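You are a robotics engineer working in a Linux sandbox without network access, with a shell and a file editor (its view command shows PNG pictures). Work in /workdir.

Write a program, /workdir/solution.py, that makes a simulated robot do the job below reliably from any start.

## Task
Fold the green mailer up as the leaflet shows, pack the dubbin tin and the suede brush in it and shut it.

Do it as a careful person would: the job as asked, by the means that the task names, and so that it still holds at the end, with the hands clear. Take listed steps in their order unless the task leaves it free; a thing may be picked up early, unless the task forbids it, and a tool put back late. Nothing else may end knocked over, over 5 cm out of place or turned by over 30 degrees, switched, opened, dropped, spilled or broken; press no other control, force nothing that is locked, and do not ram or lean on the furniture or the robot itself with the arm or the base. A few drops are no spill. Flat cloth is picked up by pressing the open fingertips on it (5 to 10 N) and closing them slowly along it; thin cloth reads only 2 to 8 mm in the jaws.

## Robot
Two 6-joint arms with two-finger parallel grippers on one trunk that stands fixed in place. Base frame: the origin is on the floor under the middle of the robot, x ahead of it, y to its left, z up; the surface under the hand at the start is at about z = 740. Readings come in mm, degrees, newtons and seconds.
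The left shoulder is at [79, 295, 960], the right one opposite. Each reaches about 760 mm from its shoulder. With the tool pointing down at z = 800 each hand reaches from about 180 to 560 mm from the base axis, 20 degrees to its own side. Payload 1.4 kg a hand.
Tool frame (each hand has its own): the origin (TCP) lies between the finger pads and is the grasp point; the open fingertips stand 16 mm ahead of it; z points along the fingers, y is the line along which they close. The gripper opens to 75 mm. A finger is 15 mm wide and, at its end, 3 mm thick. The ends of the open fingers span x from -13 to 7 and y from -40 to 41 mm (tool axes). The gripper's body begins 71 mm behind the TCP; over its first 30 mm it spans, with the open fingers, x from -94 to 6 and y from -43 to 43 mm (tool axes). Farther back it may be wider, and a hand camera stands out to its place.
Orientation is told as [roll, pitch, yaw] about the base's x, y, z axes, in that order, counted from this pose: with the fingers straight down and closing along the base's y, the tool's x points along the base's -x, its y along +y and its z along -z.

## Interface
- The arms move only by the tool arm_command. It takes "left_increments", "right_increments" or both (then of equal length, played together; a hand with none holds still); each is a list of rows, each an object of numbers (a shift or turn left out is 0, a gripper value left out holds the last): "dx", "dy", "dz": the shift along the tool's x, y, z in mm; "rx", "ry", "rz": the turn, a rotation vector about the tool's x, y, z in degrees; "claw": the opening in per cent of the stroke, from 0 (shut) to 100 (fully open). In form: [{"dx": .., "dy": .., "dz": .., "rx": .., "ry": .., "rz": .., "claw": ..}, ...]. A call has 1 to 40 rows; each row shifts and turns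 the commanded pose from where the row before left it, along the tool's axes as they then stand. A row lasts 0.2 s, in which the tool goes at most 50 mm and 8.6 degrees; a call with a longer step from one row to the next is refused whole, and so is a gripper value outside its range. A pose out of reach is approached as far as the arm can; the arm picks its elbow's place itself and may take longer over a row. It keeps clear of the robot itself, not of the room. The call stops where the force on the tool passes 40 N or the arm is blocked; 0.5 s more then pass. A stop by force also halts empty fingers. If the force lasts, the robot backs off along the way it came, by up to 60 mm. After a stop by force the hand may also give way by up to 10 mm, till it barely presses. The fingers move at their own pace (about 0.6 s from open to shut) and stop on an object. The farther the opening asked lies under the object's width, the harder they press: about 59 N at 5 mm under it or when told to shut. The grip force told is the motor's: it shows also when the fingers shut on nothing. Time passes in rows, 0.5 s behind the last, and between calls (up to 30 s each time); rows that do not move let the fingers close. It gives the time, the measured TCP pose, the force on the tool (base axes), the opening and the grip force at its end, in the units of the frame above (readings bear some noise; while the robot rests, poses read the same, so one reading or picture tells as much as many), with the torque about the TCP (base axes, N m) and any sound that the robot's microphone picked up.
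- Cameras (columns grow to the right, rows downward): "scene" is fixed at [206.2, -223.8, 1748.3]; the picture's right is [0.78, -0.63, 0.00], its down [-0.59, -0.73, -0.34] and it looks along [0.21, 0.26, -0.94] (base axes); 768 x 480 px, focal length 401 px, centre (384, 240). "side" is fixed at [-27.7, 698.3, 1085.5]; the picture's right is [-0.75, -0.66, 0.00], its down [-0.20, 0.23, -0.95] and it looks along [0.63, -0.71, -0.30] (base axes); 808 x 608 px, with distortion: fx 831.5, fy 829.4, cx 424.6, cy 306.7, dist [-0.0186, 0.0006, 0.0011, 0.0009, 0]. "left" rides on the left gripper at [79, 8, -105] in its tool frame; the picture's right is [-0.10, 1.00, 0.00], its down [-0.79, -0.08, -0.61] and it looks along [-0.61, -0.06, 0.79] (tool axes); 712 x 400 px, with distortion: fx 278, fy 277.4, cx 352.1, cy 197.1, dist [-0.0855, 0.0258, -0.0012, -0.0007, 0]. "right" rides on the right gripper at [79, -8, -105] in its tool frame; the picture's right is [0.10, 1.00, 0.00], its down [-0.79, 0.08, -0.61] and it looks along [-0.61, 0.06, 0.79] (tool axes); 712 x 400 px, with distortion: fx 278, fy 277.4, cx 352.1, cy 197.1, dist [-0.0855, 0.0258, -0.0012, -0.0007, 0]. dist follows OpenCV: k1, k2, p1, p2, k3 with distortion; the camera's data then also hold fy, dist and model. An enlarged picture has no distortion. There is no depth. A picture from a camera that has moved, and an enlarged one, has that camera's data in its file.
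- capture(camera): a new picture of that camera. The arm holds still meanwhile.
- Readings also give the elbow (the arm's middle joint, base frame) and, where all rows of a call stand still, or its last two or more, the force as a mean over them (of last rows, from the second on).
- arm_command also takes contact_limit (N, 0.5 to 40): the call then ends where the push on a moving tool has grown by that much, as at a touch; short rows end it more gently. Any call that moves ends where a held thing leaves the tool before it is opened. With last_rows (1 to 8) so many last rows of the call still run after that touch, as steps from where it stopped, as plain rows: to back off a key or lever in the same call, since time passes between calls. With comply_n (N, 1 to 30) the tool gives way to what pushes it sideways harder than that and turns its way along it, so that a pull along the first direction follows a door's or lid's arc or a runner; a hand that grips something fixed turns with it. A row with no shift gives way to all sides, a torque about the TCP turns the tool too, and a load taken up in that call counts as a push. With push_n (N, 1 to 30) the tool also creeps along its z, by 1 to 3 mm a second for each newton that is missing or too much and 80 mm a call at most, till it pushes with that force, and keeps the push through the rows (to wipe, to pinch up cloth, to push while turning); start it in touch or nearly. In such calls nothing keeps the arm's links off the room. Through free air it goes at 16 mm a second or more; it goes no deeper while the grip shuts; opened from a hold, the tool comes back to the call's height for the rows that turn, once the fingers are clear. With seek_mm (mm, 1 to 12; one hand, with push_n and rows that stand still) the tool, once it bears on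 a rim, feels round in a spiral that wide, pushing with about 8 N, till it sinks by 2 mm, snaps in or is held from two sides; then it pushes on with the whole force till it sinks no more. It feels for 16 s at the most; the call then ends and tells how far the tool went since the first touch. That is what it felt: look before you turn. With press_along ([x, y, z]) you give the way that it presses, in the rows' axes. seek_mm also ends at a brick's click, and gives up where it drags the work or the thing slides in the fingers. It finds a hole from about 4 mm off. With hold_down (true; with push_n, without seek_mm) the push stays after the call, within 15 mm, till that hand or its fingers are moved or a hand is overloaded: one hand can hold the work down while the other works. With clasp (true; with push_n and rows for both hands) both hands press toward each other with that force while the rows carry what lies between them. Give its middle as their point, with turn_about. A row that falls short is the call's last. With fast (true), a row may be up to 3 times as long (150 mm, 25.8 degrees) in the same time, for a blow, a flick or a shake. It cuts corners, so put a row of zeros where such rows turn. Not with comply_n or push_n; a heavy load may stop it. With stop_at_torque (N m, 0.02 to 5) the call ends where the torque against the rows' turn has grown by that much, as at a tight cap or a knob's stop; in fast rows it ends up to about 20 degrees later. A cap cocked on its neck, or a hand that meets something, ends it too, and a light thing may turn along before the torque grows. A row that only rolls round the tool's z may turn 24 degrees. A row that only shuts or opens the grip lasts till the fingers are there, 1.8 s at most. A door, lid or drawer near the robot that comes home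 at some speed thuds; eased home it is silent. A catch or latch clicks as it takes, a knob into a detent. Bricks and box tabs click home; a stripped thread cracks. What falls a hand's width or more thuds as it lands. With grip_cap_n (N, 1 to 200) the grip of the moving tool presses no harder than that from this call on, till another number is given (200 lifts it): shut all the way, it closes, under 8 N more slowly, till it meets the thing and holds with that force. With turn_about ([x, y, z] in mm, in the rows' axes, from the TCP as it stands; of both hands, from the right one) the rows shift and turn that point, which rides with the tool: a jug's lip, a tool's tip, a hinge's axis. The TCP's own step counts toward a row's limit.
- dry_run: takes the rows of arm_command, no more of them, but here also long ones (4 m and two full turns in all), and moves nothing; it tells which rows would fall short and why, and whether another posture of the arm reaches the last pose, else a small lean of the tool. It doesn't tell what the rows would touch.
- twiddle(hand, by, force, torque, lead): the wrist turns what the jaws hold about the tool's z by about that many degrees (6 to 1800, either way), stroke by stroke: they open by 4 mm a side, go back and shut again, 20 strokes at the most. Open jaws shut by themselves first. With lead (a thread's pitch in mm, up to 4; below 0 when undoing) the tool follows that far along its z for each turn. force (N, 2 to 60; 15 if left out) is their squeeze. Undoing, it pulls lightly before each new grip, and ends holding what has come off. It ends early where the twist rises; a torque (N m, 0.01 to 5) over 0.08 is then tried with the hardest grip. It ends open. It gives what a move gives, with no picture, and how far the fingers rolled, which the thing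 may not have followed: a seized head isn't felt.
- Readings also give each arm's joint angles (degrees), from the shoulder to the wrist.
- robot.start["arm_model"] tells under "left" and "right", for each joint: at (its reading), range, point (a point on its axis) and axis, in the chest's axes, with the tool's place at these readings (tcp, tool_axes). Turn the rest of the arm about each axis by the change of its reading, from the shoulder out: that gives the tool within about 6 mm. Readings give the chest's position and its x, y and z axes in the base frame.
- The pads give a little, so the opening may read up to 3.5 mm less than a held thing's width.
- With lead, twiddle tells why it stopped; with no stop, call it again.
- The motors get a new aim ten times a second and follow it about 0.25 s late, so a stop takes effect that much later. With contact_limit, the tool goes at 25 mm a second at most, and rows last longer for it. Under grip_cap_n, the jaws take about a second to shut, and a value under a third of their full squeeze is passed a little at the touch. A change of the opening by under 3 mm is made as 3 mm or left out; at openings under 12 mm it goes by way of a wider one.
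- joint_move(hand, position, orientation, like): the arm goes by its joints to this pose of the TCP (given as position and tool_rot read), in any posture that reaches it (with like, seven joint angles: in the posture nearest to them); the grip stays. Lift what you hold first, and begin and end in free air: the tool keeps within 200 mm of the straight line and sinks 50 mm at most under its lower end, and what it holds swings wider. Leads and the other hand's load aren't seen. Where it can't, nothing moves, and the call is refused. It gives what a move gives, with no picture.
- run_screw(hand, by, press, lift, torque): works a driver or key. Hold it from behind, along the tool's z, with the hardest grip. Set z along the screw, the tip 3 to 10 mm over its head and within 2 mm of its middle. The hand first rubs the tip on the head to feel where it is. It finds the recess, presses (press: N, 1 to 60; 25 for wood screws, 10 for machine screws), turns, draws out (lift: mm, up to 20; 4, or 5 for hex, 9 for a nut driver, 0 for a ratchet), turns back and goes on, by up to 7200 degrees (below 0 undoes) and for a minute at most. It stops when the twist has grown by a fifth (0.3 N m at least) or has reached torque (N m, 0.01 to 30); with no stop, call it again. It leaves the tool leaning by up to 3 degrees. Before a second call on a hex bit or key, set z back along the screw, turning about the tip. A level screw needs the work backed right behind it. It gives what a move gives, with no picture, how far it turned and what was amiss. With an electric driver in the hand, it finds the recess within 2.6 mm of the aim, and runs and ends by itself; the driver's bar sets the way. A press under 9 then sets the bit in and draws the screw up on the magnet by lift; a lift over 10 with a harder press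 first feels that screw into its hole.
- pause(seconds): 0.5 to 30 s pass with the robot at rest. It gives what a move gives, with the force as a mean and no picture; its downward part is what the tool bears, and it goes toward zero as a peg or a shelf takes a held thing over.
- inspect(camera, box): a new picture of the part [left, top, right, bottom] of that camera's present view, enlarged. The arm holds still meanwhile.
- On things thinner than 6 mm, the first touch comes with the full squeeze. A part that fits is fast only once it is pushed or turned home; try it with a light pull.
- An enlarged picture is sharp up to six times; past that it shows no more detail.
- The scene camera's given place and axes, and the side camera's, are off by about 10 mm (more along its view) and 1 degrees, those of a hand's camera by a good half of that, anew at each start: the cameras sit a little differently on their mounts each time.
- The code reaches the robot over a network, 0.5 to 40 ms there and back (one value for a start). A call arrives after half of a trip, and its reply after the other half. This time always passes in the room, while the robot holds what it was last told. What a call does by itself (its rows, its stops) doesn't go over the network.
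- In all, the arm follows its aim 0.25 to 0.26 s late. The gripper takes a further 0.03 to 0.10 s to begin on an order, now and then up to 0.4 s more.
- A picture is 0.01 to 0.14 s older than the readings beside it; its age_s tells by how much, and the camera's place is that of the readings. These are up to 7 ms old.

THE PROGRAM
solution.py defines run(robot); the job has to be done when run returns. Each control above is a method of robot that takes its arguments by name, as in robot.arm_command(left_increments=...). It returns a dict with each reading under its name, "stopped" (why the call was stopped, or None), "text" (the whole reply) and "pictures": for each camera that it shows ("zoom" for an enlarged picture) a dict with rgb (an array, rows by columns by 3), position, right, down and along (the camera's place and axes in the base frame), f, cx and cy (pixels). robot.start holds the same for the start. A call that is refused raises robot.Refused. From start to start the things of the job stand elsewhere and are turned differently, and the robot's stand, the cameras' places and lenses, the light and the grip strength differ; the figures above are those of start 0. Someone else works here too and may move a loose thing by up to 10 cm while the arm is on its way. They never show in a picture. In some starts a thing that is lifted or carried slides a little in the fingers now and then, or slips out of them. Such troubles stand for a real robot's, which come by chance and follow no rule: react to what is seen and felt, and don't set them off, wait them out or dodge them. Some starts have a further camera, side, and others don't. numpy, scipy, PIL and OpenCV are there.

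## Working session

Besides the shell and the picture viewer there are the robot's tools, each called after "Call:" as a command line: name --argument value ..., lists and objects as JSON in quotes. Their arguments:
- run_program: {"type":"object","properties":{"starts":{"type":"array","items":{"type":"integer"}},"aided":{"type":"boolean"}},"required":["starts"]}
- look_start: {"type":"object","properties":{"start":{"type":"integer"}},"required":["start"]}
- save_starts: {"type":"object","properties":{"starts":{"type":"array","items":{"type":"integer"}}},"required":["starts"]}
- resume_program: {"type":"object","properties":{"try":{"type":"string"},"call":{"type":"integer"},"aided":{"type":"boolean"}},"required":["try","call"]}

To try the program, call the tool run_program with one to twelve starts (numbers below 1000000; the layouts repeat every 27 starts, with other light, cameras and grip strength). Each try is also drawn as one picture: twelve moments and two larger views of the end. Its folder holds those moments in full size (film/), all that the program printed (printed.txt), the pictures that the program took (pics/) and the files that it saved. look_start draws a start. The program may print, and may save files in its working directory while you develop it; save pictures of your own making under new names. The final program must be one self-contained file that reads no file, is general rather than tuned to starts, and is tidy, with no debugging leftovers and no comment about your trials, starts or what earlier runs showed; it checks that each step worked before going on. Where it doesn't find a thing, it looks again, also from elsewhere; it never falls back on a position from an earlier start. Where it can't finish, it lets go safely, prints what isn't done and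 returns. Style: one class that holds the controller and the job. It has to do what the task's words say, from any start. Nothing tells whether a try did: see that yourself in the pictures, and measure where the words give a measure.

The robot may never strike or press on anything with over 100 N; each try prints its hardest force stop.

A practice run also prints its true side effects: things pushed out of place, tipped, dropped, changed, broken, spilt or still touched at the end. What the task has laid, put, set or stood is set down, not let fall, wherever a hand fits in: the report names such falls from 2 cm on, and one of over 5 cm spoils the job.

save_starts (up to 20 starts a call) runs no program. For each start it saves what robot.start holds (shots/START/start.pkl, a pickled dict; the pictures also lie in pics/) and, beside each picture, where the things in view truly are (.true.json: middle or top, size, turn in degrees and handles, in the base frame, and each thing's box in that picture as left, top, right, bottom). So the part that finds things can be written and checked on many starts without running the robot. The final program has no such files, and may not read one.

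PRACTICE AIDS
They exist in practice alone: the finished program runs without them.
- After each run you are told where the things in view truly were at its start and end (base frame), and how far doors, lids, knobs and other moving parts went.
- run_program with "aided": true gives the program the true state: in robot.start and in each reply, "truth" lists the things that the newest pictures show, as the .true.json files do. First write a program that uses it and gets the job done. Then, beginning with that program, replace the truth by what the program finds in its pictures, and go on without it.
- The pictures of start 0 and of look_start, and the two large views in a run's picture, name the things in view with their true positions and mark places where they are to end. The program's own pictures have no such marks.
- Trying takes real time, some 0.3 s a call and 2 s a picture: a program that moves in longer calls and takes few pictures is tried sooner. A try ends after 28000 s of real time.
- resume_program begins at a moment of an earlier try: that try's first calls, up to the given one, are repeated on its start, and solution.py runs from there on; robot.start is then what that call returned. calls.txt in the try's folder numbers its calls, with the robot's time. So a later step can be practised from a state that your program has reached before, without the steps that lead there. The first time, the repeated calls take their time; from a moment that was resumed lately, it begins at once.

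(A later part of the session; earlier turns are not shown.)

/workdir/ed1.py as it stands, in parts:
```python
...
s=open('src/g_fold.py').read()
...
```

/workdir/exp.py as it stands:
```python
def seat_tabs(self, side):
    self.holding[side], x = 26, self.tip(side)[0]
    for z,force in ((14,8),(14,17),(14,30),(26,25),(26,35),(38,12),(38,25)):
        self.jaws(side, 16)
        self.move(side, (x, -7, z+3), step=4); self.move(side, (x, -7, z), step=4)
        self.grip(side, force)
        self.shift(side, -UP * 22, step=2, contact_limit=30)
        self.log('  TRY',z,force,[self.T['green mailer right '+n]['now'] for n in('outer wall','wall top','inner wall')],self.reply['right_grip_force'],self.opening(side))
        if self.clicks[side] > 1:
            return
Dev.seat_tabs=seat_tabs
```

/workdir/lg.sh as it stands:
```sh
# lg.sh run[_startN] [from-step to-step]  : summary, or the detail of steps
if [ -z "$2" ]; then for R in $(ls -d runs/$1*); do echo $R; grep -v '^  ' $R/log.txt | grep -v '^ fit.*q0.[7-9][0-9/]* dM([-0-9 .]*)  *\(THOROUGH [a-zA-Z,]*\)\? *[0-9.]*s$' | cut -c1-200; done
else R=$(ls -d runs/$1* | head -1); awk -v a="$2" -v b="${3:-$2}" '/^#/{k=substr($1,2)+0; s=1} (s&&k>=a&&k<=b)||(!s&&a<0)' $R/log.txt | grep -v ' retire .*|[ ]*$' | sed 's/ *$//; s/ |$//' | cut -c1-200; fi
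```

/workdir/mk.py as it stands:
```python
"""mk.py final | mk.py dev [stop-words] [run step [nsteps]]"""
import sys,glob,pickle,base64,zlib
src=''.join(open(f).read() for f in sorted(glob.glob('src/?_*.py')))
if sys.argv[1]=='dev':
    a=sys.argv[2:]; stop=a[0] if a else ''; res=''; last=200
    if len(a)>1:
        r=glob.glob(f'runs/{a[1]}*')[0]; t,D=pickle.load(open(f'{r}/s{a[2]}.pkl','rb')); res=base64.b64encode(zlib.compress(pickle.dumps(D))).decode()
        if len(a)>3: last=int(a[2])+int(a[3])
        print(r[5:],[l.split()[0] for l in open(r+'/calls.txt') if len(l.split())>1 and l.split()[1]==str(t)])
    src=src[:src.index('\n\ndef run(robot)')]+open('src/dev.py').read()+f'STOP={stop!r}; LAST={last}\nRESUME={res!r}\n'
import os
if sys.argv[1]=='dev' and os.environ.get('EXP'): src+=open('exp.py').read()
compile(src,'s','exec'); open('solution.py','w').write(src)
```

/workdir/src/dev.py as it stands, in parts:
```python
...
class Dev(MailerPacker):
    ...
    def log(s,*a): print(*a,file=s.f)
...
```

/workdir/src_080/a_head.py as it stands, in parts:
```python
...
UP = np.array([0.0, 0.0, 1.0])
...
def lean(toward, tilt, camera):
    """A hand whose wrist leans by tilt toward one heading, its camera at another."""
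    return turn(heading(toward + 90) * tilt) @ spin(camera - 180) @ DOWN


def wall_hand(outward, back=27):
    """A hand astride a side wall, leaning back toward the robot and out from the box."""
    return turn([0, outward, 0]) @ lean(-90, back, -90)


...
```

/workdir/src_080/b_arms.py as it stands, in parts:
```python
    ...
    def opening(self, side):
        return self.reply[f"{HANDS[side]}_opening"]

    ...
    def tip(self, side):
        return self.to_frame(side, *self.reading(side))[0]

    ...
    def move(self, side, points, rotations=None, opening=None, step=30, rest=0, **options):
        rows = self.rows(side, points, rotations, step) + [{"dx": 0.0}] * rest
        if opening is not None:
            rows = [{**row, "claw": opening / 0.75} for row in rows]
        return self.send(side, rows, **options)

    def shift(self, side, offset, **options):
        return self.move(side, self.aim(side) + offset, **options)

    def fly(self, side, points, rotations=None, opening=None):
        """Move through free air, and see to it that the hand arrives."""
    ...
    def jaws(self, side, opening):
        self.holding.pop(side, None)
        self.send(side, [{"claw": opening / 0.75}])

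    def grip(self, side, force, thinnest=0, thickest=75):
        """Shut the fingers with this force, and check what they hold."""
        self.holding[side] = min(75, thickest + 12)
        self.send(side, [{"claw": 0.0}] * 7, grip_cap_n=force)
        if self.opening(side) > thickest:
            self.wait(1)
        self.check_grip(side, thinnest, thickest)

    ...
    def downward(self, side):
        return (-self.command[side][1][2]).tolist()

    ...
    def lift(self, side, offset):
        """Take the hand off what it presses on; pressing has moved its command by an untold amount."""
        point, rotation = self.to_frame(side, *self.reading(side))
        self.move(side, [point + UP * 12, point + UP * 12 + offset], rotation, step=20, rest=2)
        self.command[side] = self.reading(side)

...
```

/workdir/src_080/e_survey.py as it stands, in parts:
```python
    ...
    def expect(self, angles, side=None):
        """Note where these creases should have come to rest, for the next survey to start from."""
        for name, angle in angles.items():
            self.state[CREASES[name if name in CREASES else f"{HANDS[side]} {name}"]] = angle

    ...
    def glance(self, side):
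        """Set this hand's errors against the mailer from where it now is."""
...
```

```bash
cd /workdir && cat >> exp.py <<'E'
_hb=Dev.hold_base
def hold_base(s,side):
    s.expect({'top':72,'inner':106,'back ear':90},1); _hb(s,side)
Dev.hold_base=hold_base
E
EXP=1 python3 mk.py dev '' 080_start11 18 1; sh lg.sh 080_start4 12 12 | grep -v 'fly\|pin' | cut -c1-150 | head -16
```

```text
080_start11 ['454']
#12 t628.6 [F=85 B=79 lid=-3 tk=-4 lfe=91 lbe=83 rfe=92 rbe=83 ro=51 rt=42 ri=23 M=447,53,-90] -> roll the right wall in
  fit41 left q0.94/142 dM(-2 -4 0.8) [ 1.6  3.  -4.8  7.6 -6.4  6.1]   0.1s
  [638] l hold_base (43 -12 60) e(-1 7 0) F(1 1 1) o0
  fit42 right q0.90/110 dM(-1 -3 0.4) [ 1.2  1.3 -2.4 -0.1 -5.8  1.9]   0.1s
  [656] r press (116 -5 37) e(2 -2 1) F(1 -2 2) o48 H22 | rbe=85 ro=74 rt=52 ri=26
  [657] r press (87 -3 37) e(0 -4 1) F(2 -3 2) o48 H21 | rbe=92 ro=90 rt=48
  [658] r press (88 0 35) e(6 -7 -4) F(2 -3 3) o44 H22 | rfe=94 rbe=94 ro=91 rt=62 ri=35
  [659] r press (87 3 30) e(9 -10 -4) F(1 -2 3) o40 H21 | B=80 rfe=92 rbe=96 rt=72 ri=49
  [660] r press (88 4 20) e(8 -11 -4) F(1 -1 3) o36 H21 | rbe=95 rt=71 ri=70
  [662] r press (88 4 12) e(7 -11 -3) F(1 0 2) o33 H23 | rfe=91 rbe=89 ro=88 ri=79
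  [663] r  (83 3 11) e(2 -10 1) F(-3 3 0) o9 H22 | B=81 rfe=90 rbe=90 ro=90 rt=70 ri=111
  [664] r seat_tabs.jaws (81 2 11) e(4 -9 1) F(-2 2 -1) o16 H21 | rfe=89 rbe=89 ro=89 rt=67 ri=106
  [666] r seat_tabs (80 -1 22) e(4 -6 4) F(0 2 -2) o16 H21 | rt=65 ri=104
  [668] r seat_tabs.grip (82 -2 23) e(1 -5 3) F(0 0 1) o9 H21 | B=82 rfe=90 rbe=90 ro=90 rt=66 ri=114 M=446,53,-90
  [670] r seat_tabs (83 -1 14) e(0 -6 -3) F(3 -4 10) o9 H21
  [671] r seat_tabs.jaws (81 1 13) e(3 -8 -2) F(0 0 2) o16 H21 | rfe=89 rbe=89 ro=89 rt=65 ri=106
```

Call:
resume_program --try "080_start11" --call 454 --aided true

```text
start 11: the program ran to its end; ended at 943 s after 59 calls; force stops 0; side effects: none; picture: runs/082_start11/film.png
truly, at the start (base frame, mm): green mailer middle [534.0, 54.0, 741.0], turned 115.0 degrees; dubbin tin middle [502.0, 359.0, 750.0], turned 91.0 degrees; green mailer inside top [530.0, 52.0, 743.0], turned 115.0 degrees; suede brush middle [398.0, -181.0, 752.0], turned -105.0 degrees; green mailer right inner wall middle [463.0, 206.0, 741.0], turned to 0.0 degrees (shut 90.0, open 0.0); green mailer right wall top middle [475.0, 181.0, 741.0], turned to 0.0 degrees (shut 90.0, open 0.0); green mailer right back ear middle [419.0, 119.0, 741.0], turned to 0.0 degrees (shut 90.0, open 0.0); green mailer right outer wall middle [487.0, 156.0, 741.0], turned to -0.0 degrees (shut 90.0, open 0.0); green mailer tuck flap middle [328.0, -42.0, 741.0], turned to -0.0 degrees (shut 90.0, open 0.0); green mailer right lid wing middle [353.0, 74.0, 741.0], turned to 0.0 degrees (shut 90.0, open 0.0); green mailer left lid wing middle [432.0, -98.0, 741.0], turned to 0.0 degrees (shut 90.0, open 0.0); green mailer right front ear middle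 [558.0, 184.0, 741.0], turned to -0.0 degrees (shut 90.0, open 0.0); green mailer lid middle [394.0, -11.0, 741.0], turned to -0.0 degrees (shut 90.0, open 0.0); green mailer back wall middle [463.0, 21.0, 741.0], turned to -0.0 degrees (shut 90.0, open 0.0); green mailer left back ear middle [510.0, -77.0, 741.0], turned to 0.0 degrees (shut 90.0, open 0.0); green mailer front wall middle [605.0, 86.0, 741.0], turned to 0.0 degrees (shut 90.0, open 0.0)
truly, at the end (base frame, mm): green mailer middle [436.0, 69.0, 741.0], turned -89.0 degrees; dubbin tin middle [502.0, 359.0, 750.0], turned 91.0 degrees; green mailer inside top [440.0, 69.0, 743.0], turned -89.0 degrees; suede brush middle [368.0, -331.0, 752.0], turned 180.0 degrees; boot stud middle [508.0, -550.0, 870.0], turned -90.0 degrees; scrap tray middle [460.0, -415.0, 752.0], turned -90.0 degrees; worn stud middle [552.0, -550.0, 866.0], turned -90.0 degrees; green mailer left inner wall middle [432.0, 238.0, 742.0], turned to 0.1 degrees (shut 90.0, open 0.0); green mailer left wall top middle [433.0, 210.0, 742.0], turned to -0.1 degrees (shut 90.0, open 0.0); green mailer left lid wing middle [507.0, 166.0, 841.0], turned to -0.4 degrees (shut 90.0, open 0.0); green mailer left front ear middle [402.0, 153.0, 766.0], turned to 91.6 degrees (shut 90.0, open 0.0); green mailer left outer wall middle [433.0, 182.0, 742.0], turned to 0.7 degrees (shut 90.0, open 0.0); green mailer left back ear middle [466.0, 157.0, 766.0], turned to 85.9 degrees (shut 90.0, open 0.0); green mailer front wall middle [381.0, 68.0, 766.0], turned to 86.4 degrees (shut 90.0, open 0.0); green mailer tuck flap middle [533.0, 72.0, 908.0], turned to -7.7 degrees (shut 90.0, open 0.0); green mailer lid middle [509.0, 71.0,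 840.0], turned to -12.9 degrees (shut 90.0, open 0.0)
truly, parts that move: green mailer right inner wall turns from 90 (shut) to 0 (open) degrees: 0 at the start, 0 to 107.1 on the way, 105.1 at the end; green mailer right wall top turns from 90 (shut) to 0 (open) degrees: 0 at the start, 0 to 77.6 on the way, 73.8 at the end; green mailer right back ear turns from 90 (shut) to 0 (open) degrees: 0 at the start, 0 to 90 on the way, 89.5 at the end; green mailer right outer wall turns from 90 (shut) to 0 (open) degrees: -0 at the start, -0 to 90.5 on the way, 89.6 at the end; green mailer tuck flap turns from 90 (shut) to 0 (open) degrees: -0 at the start, -7.7 to -0 on the way, -7.7 at the end; green mailer right lid wing turns from 90 (shut) to 0 (open) degrees: 0 at the start, -0.6 to 0 on the way, -0.6 at the end; green mailer left lid wing turns from 90 (shut) to 0 (open) degrees: 0 at the start, -0.4 to 0 on the way, -0.4 at the end; green mailer right front ear turns from 90 (shut) to 0 (open) degrees: -0 at the start, -0 to 90 on the way, 89.5 at the end
```

```bash
cd /workdir && grep -E 'TRY|seat_tabs \(' runs/082_start11/log.txt | grep -v o16 | cut -c1-150
```

```text
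  [879] r seat_tabs (87 -5 9) e(0 0 0) F(1 -3 7) o9 H23 | rt=75 ri=105 stopped in row 12 (right hand): the forc 
  TRY 14 8 [90.4, 75.1, 105.1] 10.9 9.3
  [886] r seat_tabs (87 -6 10) e(0 0 0) F(0 -2 6) o9 H25 | rt=78 ri=103 stopped in row 11 (right hand): the forc 
  TRY 14 17 [90.4, 77.6, 102.8] 24.4 9.0
  [894] r seat_tabs (88 -9 10) e(0 0 0) F(1 -4 7) o9 H23 | ri=103 stopped in row 12 (right hand): the forc 
  TRY 14 30 [90.4, 77.1, 103.3] 37.9 8.7
  [902] r seat_tabs (87 -8 22) e(0 0 0) F(0 0 7) o9 H22 | rt=76 ri=104 stopped in row 11 (right hand): the forc 
  TRY 26 25 [90.5, 75.9, 104.5] 36.5 8.7
  [910] r seat_tabs (88 -7 23) e(0 0 0) F(4 -6 10) o9 H23 | rt=76 stopped in row 12 (right hand): the forc 
  TRY 26 35 [90.5, 75.7, 104.6] 38.2 8.7
  [919] r seat_tabs (88 -6 17) e(-1 -1 -1) F(3 -5 14) o10 H21 | rt=76 ri=105  
  TRY 38 12 [90.5, 75.7, 104.6] 11.9 9.6
  [928] r seat_tabs (87 -9 29) e(0 0 0) F(5 -6 7) o9 H23 | rt=75 stopped in row 12 (right hand): the forc 
  TRY 38 25 [90.5, 74.7, 105.6] 34.5 9.0
```

```bash
cd /workdir && cat > exp.py <<'E'
def A(s,tag):
    s.log('  TRY',tag,[s.T['green mailer '+n]['now'] for n in('right outer wall','right wall top','right inner wall','front wall','back wall','right front ear','right back ear')],s.tip(1),s.reply['right_contact_force'],s.reply['right_grip_force'],s.opening(1),s.reply.get('heard'))
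def roll_wall(s,side):
    s.expect({'top':72,'inner':106,'back ear':90},1); s.hold_base(side); s.clicks[side]=0
    s.fly(side, [(190, -20, 170), (150, -15, 120)], wall_hand(10), 0); s.glance(side); A(s,'free')
    R=lean(-90,20,0)
    for x in (82,):
        s.fly(side,[(x,-7,80),(x,-7,62)],R); s.move(side,(x,-7,44),step=3,contact_limit=5); A(s,'touch')
        for n in (8,16,24,30):
            s.shift(side,UP*0,rest=10,push_n=n,press_along=s.downward(side)); A(s,f'press {n}')
        s.lift(side,UP*30); A(s,'free')
    if s.clicks[side]>1: return
    for z,force in ((14,6),(14,14),(14,40)):
        s.fly(side, (85, -7, 85), wall_hand(0), 26); s.move(side,(86,-7,z),step=8,rest=2); s.grip(side,force); A(s,f'grip {z} {force}')
        for k in range(4):
            s.shift(side,-UP*3.5,step=2); A(s,'drag')
        s.shift(side,UP*12,step=4); s.jaws(side,26); A(s,'open')
        if s.clicks[side]>1: return
Dev.roll_wall=roll_wall
E
EXP=1 python3 mk.py dev '' 080_start11 18 1
```

```text
080_start11 ['454']
```

Call:
resume_program --try "080_start11" --call 454 --aided true

```text
start 11: the program ran to its end; ended at 875 s after 16 calls; force stops 0; side effects: none; picture: runs/083_start11/film.png
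truly, at the start (base frame, mm): green mailer middle [534.0, 54.0, 741.0], turned 115.0 degrees; dubbin tin middle [502.0, 359.0, 750.0], turned 91.0 degrees; green mailer inside top [530.0, 52.0, 743.0], turned 115.0 degrees; suede brush middle [398.0, -181.0, 752.0], turned -105.0 degrees; green mailer right inner wall middle [463.0, 206.0, 741.0], turned to 0.0 degrees (shut 90.0, open 0.0); green mailer right wall top middle [475.0, 181.0, 741.0], turned to 0.0 degrees (shut 90.0, open 0.0); green mailer right back ear middle [419.0, 119.0, 741.0], turned to 0.0 degrees (shut 90.0, open 0.0); green mailer right outer wall middle [487.0, 156.0, 741.0], turned to -0.0 degrees (shut 90.0, open 0.0); green mailer tuck flap middle [328.0, -42.0, 741.0], turned to -0.0 degrees (shut 90.0, open 0.0); green mailer right lid wing middle [353.0, 74.0, 741.0], turned to 0.0 degrees (shut 90.0, open 0.0); green mailer left lid wing middle [432.0, -98.0, 741.0], turned to 0.0 degrees (shut 90.0, open 0.0); green mailer right front ear middle [558.0, 184.0, 741.0], turned to -0.0 degrees (shut 90.0, open 0.0); green mailer lid middle [394.0, -11.0, 741.0], turned to -0.0 degrees (shut 90.0, open 0.0); green mailer back wall middle [463.0, 21.0, 741.0], turned to -0.0 degrees (shut 90.0, open 0.0); green mailer left back ear middle [510.0, -77.0, 741.0], turned to 0.0 degrees (shut 90.0, open 0.0); green mailer front wall middle [605.0, 86.0, 741.0], turned to 0.0 degrees (shut 90.0, open 0.0)
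truly, at the end (base frame, mm): green mailer middle [434.0, 71.0, 741.0], turned -89.0 degrees; dubbin tin middle [502.0, 359.0, 750.0], turned 91.0 degrees; green mailer inside top [438.0, 71.0, 743.0], turned -89.0 degrees; suede brush middle [368.0, -331.0, 752.0], turned 180.0 degrees; boot stud middle [508.0, -550.0, 870.0], turned -90.0 degrees; scrap tray middle [460.0, -415.0, 752.0], turned -90.0 degrees; worn stud middle [552.0, -550.0, 866.0], turned -90.0 degrees; green mailer left inner wall middle [430.0, 239.0, 742.0], turned to 0.1 degrees (shut 90.0, open 0.0); green mailer left wall top middle [431.0, 212.0, 742.0], turned to -0.1 degrees (shut 90.0, open 0.0); green mailer left lid wing middle [502.0, 167.0, 842.0], turned to -0.4 degrees (shut 90.0, open 0.0); green mailer left front ear middle [400.0, 154.0, 766.0], turned to 91.6 degrees (shut 90.0, open 0.0); green mailer left outer wall middle [431.0, 184.0, 742.0], turned to 0.6 degrees (shut 90.0, open 0.0); green mailer left back ear middle [464.0, 158.0, 766.0], turned to 85.9 degrees (shut 90.0, open 0.0); green mailer front wall middle [379.0, 70.0, 766.0], turned to 86.6 degrees (shut 90.0, open 0.0); green mailer tuck flap middle [526.0, 73.0, 910.0], turned to -7.7 degrees (shut 90.0, open 0.0); green mailer lid middle [504.0, 73.0, 841.0], turned to -12.7 degrees (shut 90.0, open 0.0)
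truly, parts that move: green mailer right inner wall turns from 90 (shut) to 0 (open) degrees: 0 at the start, 0 to 106.3 on the way, 106.3 at the end; green mailer right wall top turns from 90 (shut) to 0 (open) degrees: 0 at the start, 0 to 72.5 on the way, 72.5 at the end; green mailer right back ear turns from 90 (shut) to 0 (open) degrees: 0 at the start, 0 to 0 on the way, 0 at the end; green mailer right outer wall turns from 90 (shut) to 0 (open) degrees: -0 at the start, -0 to 89.7 on the way, 89.7 at the end; green mailer tuck flap turns from 90 (shut) to 0 (open) degrees: -0 at the start, -7.7 to -0 on the way, -7.7 at the end; green mailer right lid wing turns from 90 (shut) to 0 (open) degrees: 0 at the start, -0.6 to 0 on the way, -0.6 at the end; green mailer left lid wing turns from 90 (shut) to 0 (open) degrees: 0 at the start, -0.4 to 0 on the way, -0.4 at the end; green mailer right front ear turns from 90 (shut) to 0 (open) degrees: -0 at the start, -0 to 89.5 on the way, 89.5 at the end
```

```bash
cd /workdir && grep -E 'TRY|!!' runs/083_start11/log.txt | cut -c1-150
```

```text
!! Not done: could not roll the right wall in ('green mailer right back ear'); the steps after that are left undone.
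```

```bash
cd /workdir && sed -i "s/\[s.T\['green mailer '+n\]\['now'\]/[s.T.get('green mailer '+n,{}).get('now')/" exp.py && EXP=1 python3 mk.py dev '' 080_start11 18 1
```

```text
080_start11 ['454']
```

Call:
resume_program --try "080_start11" --call 454 --aided true

```text
start 11: the program ran to its end; ended at 940 s after 56 calls; force stops 0; side effects: none; picture: runs/084_start11/film.png
truly, at the start (base frame, mm): green mailer middle [534.0, 54.0, 741.0], turned 115.0 degrees; dubbin tin middle [502.0, 359.0, 750.0], turned 91.0 degrees; green mailer inside top [530.0, 52.0, 743.0], turned 115.0 degrees; suede brush middle [398.0, -181.0, 752.0], turned -105.0 degrees; green mailer right inner wall middle [463.0, 206.0, 741.0], turned to 0.0 degrees (shut 90.0, open 0.0); green mailer right wall top middle [475.0, 181.0, 741.0], turned to 0.0 degrees (shut 90.0, open 0.0); green mailer right back ear middle [419.0, 119.0, 741.0], turned to 0.0 degrees (shut 90.0, open 0.0); green mailer right outer wall middle [487.0, 156.0, 741.0], turned to -0.0 degrees (shut 90.0, open 0.0); green mailer tuck flap middle [328.0, -42.0, 741.0], turned to -0.0 degrees (shut 90.0, open 0.0); green mailer right lid wing middle [353.0, 74.0, 741.0], turned to 0.0 degrees (shut 90.0, open 0.0); green mailer left lid wing middle [432.0, -98.0, 741.0], turned to 0.0 degrees (shut 90.0, open 0.0); green mailer right front ear middle [558.0, 184.0, 741.0], turned to -0.0 degrees (shut 90.0, open 0.0); green mailer lid middle [394.0, -11.0, 741.0], turned to -0.0 degrees (shut 90.0, open 0.0); green mailer back wall middle [463.0, 21.0, 741.0], turned to -0.0 degrees (shut 90.0, open 0.0); green mailer left back ear middle [510.0, -77.0, 741.0], turned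 to 0.0 degrees (shut 90.0, open 0.0); green mailer front wall middle [605.0, 86.0, 741.0], turned to 0.0 degrees (shut 90.0, open 0.0)
truly, at the end (base frame, mm): green mailer middle [437.0, 69.0, 741.0], turned -89.0 degrees; dubbin tin middle [502.0, 359.0, 750.0], turned 91.0 degrees; green mailer inside top [441.0, 69.0, 743.0], turned -89.0 degrees; suede brush middle [368.0, -331.0, 752.0], turned 180.0 degrees; boot stud middle [508.0, -550.0, 870.0], turned -90.0 degrees; scrap tray middle [460.0, -415.0, 752.0], turned -90.0 degrees; worn stud middle [552.0, -550.0, 866.0], turned -90.0 degrees; green mailer left inner wall middle [433.0, 238.0, 742.0], turned to 0.1 degrees (shut 90.0, open 0.0); green mailer left wall top middle [434.0, 210.0, 742.0], turned to -0.1 degrees (shut 90.0, open 0.0); green mailer left lid wing middle [507.0, 165.0, 841.0], turned to -0.4 degrees (shut 90.0, open 0.0); green mailer left front ear middle [403.0, 153.0, 766.0], turned to 91.7 degrees (shut 90.0, open 0.0); green mailer left outer wall middle [434.0, 182.0, 742.0], turned to 0.7 degrees (shut 90.0, open 0.0); green mailer left back ear middle [467.0, 157.0, 766.0], turned to 85.9 degrees (shut 90.0, open 0.0); green mailer front wall middle [382.0, 68.0, 766.0], turned to 86.5 degrees (shut 90.0, open 0.0); green mailer tuck flap middle [532.0, 71.0, 909.0], turned to -7.7 degrees (shut 90.0, open 0.0); green mailer lid middle [508.0, 71.0, 840.0], turned to -12.8 degrees (shut 90.0, open 0.0)
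truly, parts that move: green mailer right inner wall turns from 90 (shut) to 0 (open) degrees: 0 at the start, 0 to 106.4 on the way, 101.6 at the end; green mailer right wall top turns from 90 (shut) to 0 (open) degrees: 0 at the start, 0 to 79.1 on the way, 77.4 at the end; green mailer right back ear turns from 90 (shut) to 0 (open) degrees: 0 at the start, 0 to 89.8 on the way, 89.4 at the end; green mailer right outer wall turns from 90 (shut) to 0 (open) degrees: -0 at the start, -0 to 90.4 on the way, 89.5 at the end; green mailer tuck flap turns from 90 (shut) to 0 (open) degrees: -0 at the start, -7.7 to -0 on the way, -7.7 at the end; green mailer right lid wing turns from 90 (shut) to 0 (open) degrees: 0 at the start, -0.6 to 0 on the way, -0.6 at the end; green mailer left lid wing turns from 90 (shut) to 0 (open) degrees: 0 at the start, -0.4 to 0 on the way, -0.4 at the end; green mailer right front ear turns from 90 (shut) to 0 (open) degrees: -0 at the start, -0 to 89.8 on the way, 89.4 at the end
```

```bash
cd /workdir && grep -E 'TRY|!!' runs/084_start11/log.txt | cut -c1-150
```

```text
  TRY free [89.7, 72.5, 106.3, 86.6, 87.6, 89.5, None] [146.8 -16.8 122.9] [-1.0, -0.2, 0.3] 15.5 0.0 None
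  TRY touch [89.7, 72.5, 106.3, 86.6, 87.3, 89.5, 89.5] [84.7 -7.1 69. ] [-9.3, -15.5, 33.8] 15.4 0.0 None
  TRY press 8 [89.7, 72.5, 106.3, 86.6, 87.3, 89.5, 89.5] [83.3 -4.4 78.2] [-3.3, -8.3, 10.6] 15.0 0.0 None
  TRY press 16 [89.7, 72.5, 106.3, 86.6, 87.2, 89.5, 89.5] [83.3 -4.3 77.5] [-3.2, -7.8, 15.8] 14.8 0.0 None
  TRY press 24 [89.7, 72.5, 106.3, 86.6, 87.2, 89.5, 89.5] [83.5 -4.6 75.9] [-5.3, -10.9, 24.8] 15.3 0.0 None
  TRY press 30 [89.7, 72.5, 106.3, 86.6, 87.1, 89.5, 89.5] [84.3 -5.7 70.5] [-7.2, -13.0, 29.8] 14.9 0.0 None
  TRY free [89.7, 72.5, 106.3, 86.6, 87.1, 89.5, 89.5] [ 82.5  -5.  119.8] [0.3, 1.0, -0.7] 14.8 0.0 None
  TRY grip 14 6 [90.1, 73.8, 106.4, 86.6, 86.7, 89.6, 89.6] [86.4 -8.2 17.9] [-0.9, -1.2, 2.6] 25.6 8.7 None
  TRY drag [90.1, 73.8, 106.4, 86.6, 86.7, 89.6, 89.6] [86.5 -8.6 17.3] [-5.4, -3.7, 6.4] 24.9 8.7 None
  TRY drag [90.1, 73.8, 106.4, 86.6, 86.7, 89.6, 89.6] [86.5 -8.7 16.3] [-5.0, -3.6, 13.5] 25.3 8.7 None
  TRY drag [90.1, 73.9, 106.4, 86.6, 86.7, 89.6, 89.6] [87.6 -8.6 15.7] [-5.4, -2.7, 19.8] 25.6 8.7 None
  TRY drag [90.4, 74.2, 106.0, 86.6, 86.7, 89.8, 89.8] [87.7 -8.7 14.6] [-8.2, -3.6, 26.5] 25.7 8.7 None
  TRY open [89.6, 74.1, 104.8, 86.6, 86.6, 89.5, 89.5] [86.4 -8.2 15.6] [-1.7, -0.5, 0.0] 0.0 25.7 None
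  TRY grip 14 14 [90.1, 75.1, 105.2, 86.6, 86.5, 89.6, 89.6] [86.6 -8.5 17.5] [-2.0, -1.2, -0.6] 18.4 9.0 None
  TRY drag [90.0, 75.1, 105.2, 86.6, 86.5, 89.5, 89.5] [86.5 -9.  16.7] [-0.8, -0.1, 10.5] 18.6 9.0 None
  TRY drag [90.0, 75.1, 105.2, 86.6, 86.5, 89.5, 89.5] [87.1 -8.7 16. ] [-3.1, -1.7, 10.7] 19.0 9.0 None
  TRY drag [90.1, 75.2, 105.1, 86.6, 86.5, 89.6, 89.6] [87.2 -9.  15. ] [-5.0, -2.4, 18.0] 18.9 9.0 None
  TRY drag [90.4, 78.1, 102.3, 86.6, 86.5, 89.8, 89.8] [87.7 -8.8 13.7] [-6.9, -2.8, 23.0] 20.0 9.0 None
  TRY open [89.5, 77.9, 101.1, 86.6, 86.4, 89.4, 89.4] [86.3 -8.1 15.8] [-1.2, -0.1, 0.9] 0.0 26.0 None
  TRY grip 14 40 [90.0, 78.2, 102.2, 86.6, 86.3, 89.5, 89.5] [86.3 -7.5 18.4] [-1.3, -0.1, 2.1] 37.6 8.7 None
  TRY drag [90.0, 78.2, 102.3, 86.6, 86.3, 89.5, 89.5] [86.1 -8.2 17.3] [-1.7, -2.2, 7.4] 37.0 8.7 None
  TRY drag [90.0, 78.2, 102.3, 86.6, 86.3, 89.5, 89.5] [86.8 -8.2 16.7] [-3.3, -1.6, 15.5] 37.3 8.7 None
  TRY drag [90.0, 78.2, 102.2, 86.6, 86.3, 89.5, 89.5] [86.7 -8.7 15.9] [-4.3, -2.4, 18.9] 37.4 8.7 None
  TRY drag [90.4, 78.5, 102.0, 86.6, 86.3, 89.8, 89.8] [87.4 -8.  14.8] [-10.3, -5.2, 27.8] 37.7 8.7 None
  TRY open [89.5, 77.4, 101.6, 86.5, 86.2, 89.4, 89.4] [85.5 -8.  15.5] [-1.4, -1.4, 1.3] 0.0 25.7 None
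```

```bash
cd /workdir && python3 - <<'E'
s=open('exp.py').read()
s=s.replace("R=lean(-90,20,0)","R=wall_hand(0,22)").replace("for x in (82,):","for x in (83,):").replace("    if s.clicks[side]>1: return\n    for z,force","    return\n    for z,force")
open('exp.py','w').write(s)
E
EXP=1 python3 mk.py dev '' 080_start11 18 1
```

```text
080_start11 ['454']
```

Call:
resume_program --try "080_start11" --call 454 --aided true

```text
start 11: the program ran to its end; ended at 893 s after 27 calls; force stops 1, the hardest at 48 N; side effects: none; picture: runs/085_start11/film.png
truly, at the start (base frame, mm): green mailer middle [534.0, 54.0, 741.0], turned 115.0 degrees; dubbin tin middle [502.0, 359.0, 750.0], turned 91.0 degrees; green mailer inside top [530.0, 52.0, 743.0], turned 115.0 degrees; suede brush middle [398.0, -181.0, 752.0], turned -105.0 degrees; green mailer right inner wall middle [463.0, 206.0, 741.0], turned to 0.0 degrees (shut 90.0, open 0.0); green mailer right wall top middle [475.0, 181.0, 741.0], turned to 0.0 degrees (shut 90.0, open 0.0); green mailer right back ear middle [419.0, 119.0, 741.0], turned to 0.0 degrees (shut 90.0, open 0.0); green mailer right outer wall middle [487.0, 156.0, 741.0], turned to -0.0 degrees (shut 90.0, open 0.0); green mailer tuck flap middle [328.0, -42.0, 741.0], turned to -0.0 degrees (shut 90.0, open 0.0); green mailer right lid wing middle [353.0, 74.0, 741.0], turned to 0.0 degrees (shut 90.0, open 0.0); green mailer left lid wing middle [432.0, -98.0, 741.0], turned to 0.0 degrees (shut 90.0, open 0.0); green mailer right front ear middle [558.0, 184.0, 741.0], turned to -0.0 degrees (shut 90.0, open 0.0); green mailer lid middle [394.0, -11.0, 741.0], turned to -0.0 degrees (shut 90.0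, open 0.0); green mailer back wall middle [463.0, 21.0, 741.0], turned to -0.0 degrees (shut 90.0, open 0.0); green mailer left back ear middle [510.0, -77.0, 741.0], turned to 0.0 degrees (shut 90.0, open 0.0); green mailer front wall middle [605.0, 86.0, 741.0], turned to 0.0 degrees (shut 90.0, open 0.0)
truly, at the end (base frame, mm): green mailer middle [438.0, 65.0, 741.0], turned -89.0 degrees; dubbin tin middle [502.0, 359.0, 750.0], turned 91.0 degrees; green mailer inside top [442.0, 65.0, 743.0], turned -89.0 degrees; suede brush middle [368.0, -331.0, 752.0], turned 180.0 degrees; boot stud middle [508.0, -550.0, 870.0], turned -90.0 degrees; scrap tray middle [460.0, -415.0, 752.0], turned -90.0 degrees; worn stud middle [552.0, -550.0, 866.0], turned -90.0 degrees; green mailer left inner wall middle [434.0, 233.0, 742.0], turned to 0.1 degrees (shut 90.0, open 0.0); green mailer left wall top middle [435.0, 206.0, 742.0], turned to -0.1 degrees (shut 90.0, open 0.0); green mailer left lid wing middle [505.0, 161.0, 842.0], turned to -0.4 degrees (shut 90.0, open 0.0); green mailer left front ear middle [405.0, 148.0, 765.0], turned to 91.7 degrees (shut 90.0, open 0.0); green mailer left outer wall middle [436.0, 178.0, 742.0], turned to 0.7 degrees (shut 90.0, open 0.0); green mailer left back ear middle [468.0, 152.0, 766.0], turned to 85.9 degrees (shut 90.0, open 0.0); green mailer front wall middle [384.0, 63.0, 766.0], turned to 88.0 degrees (shut 90.0, open 0.0); green mailer tuck flap middle [529.0, 67.0, 910.0], turned to -7.7 degrees (shut 90.0, open 0.0); green mailer lid middle [507.0, 66.0, 841.0], turned to -13.0 degrees (shut 90.0, open 0.0)
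truly, parts that move: green mailer right inner wall turns from 90 (shut) to 0 (open) degrees: 0 at the start, 0 to 106.3 on the way, 97.7 at the end; green mailer right wall top turns from 90 (shut) to 0 (open) degrees: 0 at the start, 0 to 81.3 on the way, 81.3 at the end; green mailer right back ear turns from 90 (shut) to 0 (open) degrees: 0 at the start, 0 to 89.5 on the way, 89.4 at the end; green mailer right outer wall turns from 90 (shut) to 0 (open) degrees: -0 at the start, -0 to 89.7 on the way, 89.5 at the end; green mailer tuck flap turns from 90 (shut) to 0 (open) degrees: -0 at the start, -7.7 to -0 on the way, -7.7 at the end; green mailer right lid wing turns from 90 (shut) to 0 (open) degrees: 0 at the start, -0.6 to 0 on the way, -0.6 at the end; green mailer left lid wing turns from 90 (shut) to 0 (open) degrees: 0 at the start, -0.4 to 0 on the way, -0.4 at the end; green mailer right front ear turns from 90 (shut) to 0 (open) degrees: -0 at the start, -0 to 89.5 on the way, 89.4 at the end
```

```bash
cd /workdir && grep -E 'TRY|!!|click' runs/085_start11/log.txt | cut -c1-150
```

```text
  TRY free [89.7, 72.5, 106.3, 86.6, 87.6, 89.5, None] [146.7 -16.9 122.6] [-0.7, -1.0, 0.7] 14.5 0.0 None
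  [869] r  (82 -8 59) e(0 0 0) F(2 -2 2) o0 H21 | F=88 B=87 rfe=89 rbe=89 rt=81 ri=98 stopped in row 6 (right hand): the force click, click
  TRY touch [89.5, 81.3, 97.7, 87.7, 87.4, 89.4, 89.4] [82.4 -7.7 58.6] [-2.4, -1.6, 1.6] 14.8 0.0 click, click
  TRY press 8 [89.5, 81.3, 97.7, 87.9, 87.8, 89.4, 89.4] [77.8 -4.7 36.1] [-1.3, 0.8, 2.3] 15.0 0.0 None
  TRY press 16 [89.5, 81.3, 97.7, 87.9, 87.8, 89.4, 89.4] [65.3  2.6  7.5] [-3.7, 3.3, 12.2] 15.1 0.0 None
  TRY press 24 [89.5, 81.3, 97.7, 87.9, 87.8, 89.4, 89.4] [65.9  2.3  5.5] [-4.0, 3.2, 24.0] 15.0 0.0 None
  TRY press 30 [89.5, 81.3, 97.7, 88.0, 87.8, 89.4, 89.4] [67.7  0.4  0. ] [-6.7, 1.0, 30.1] 15.2 0.0 None
!! roll the right wall in: the right hand was stopped
```

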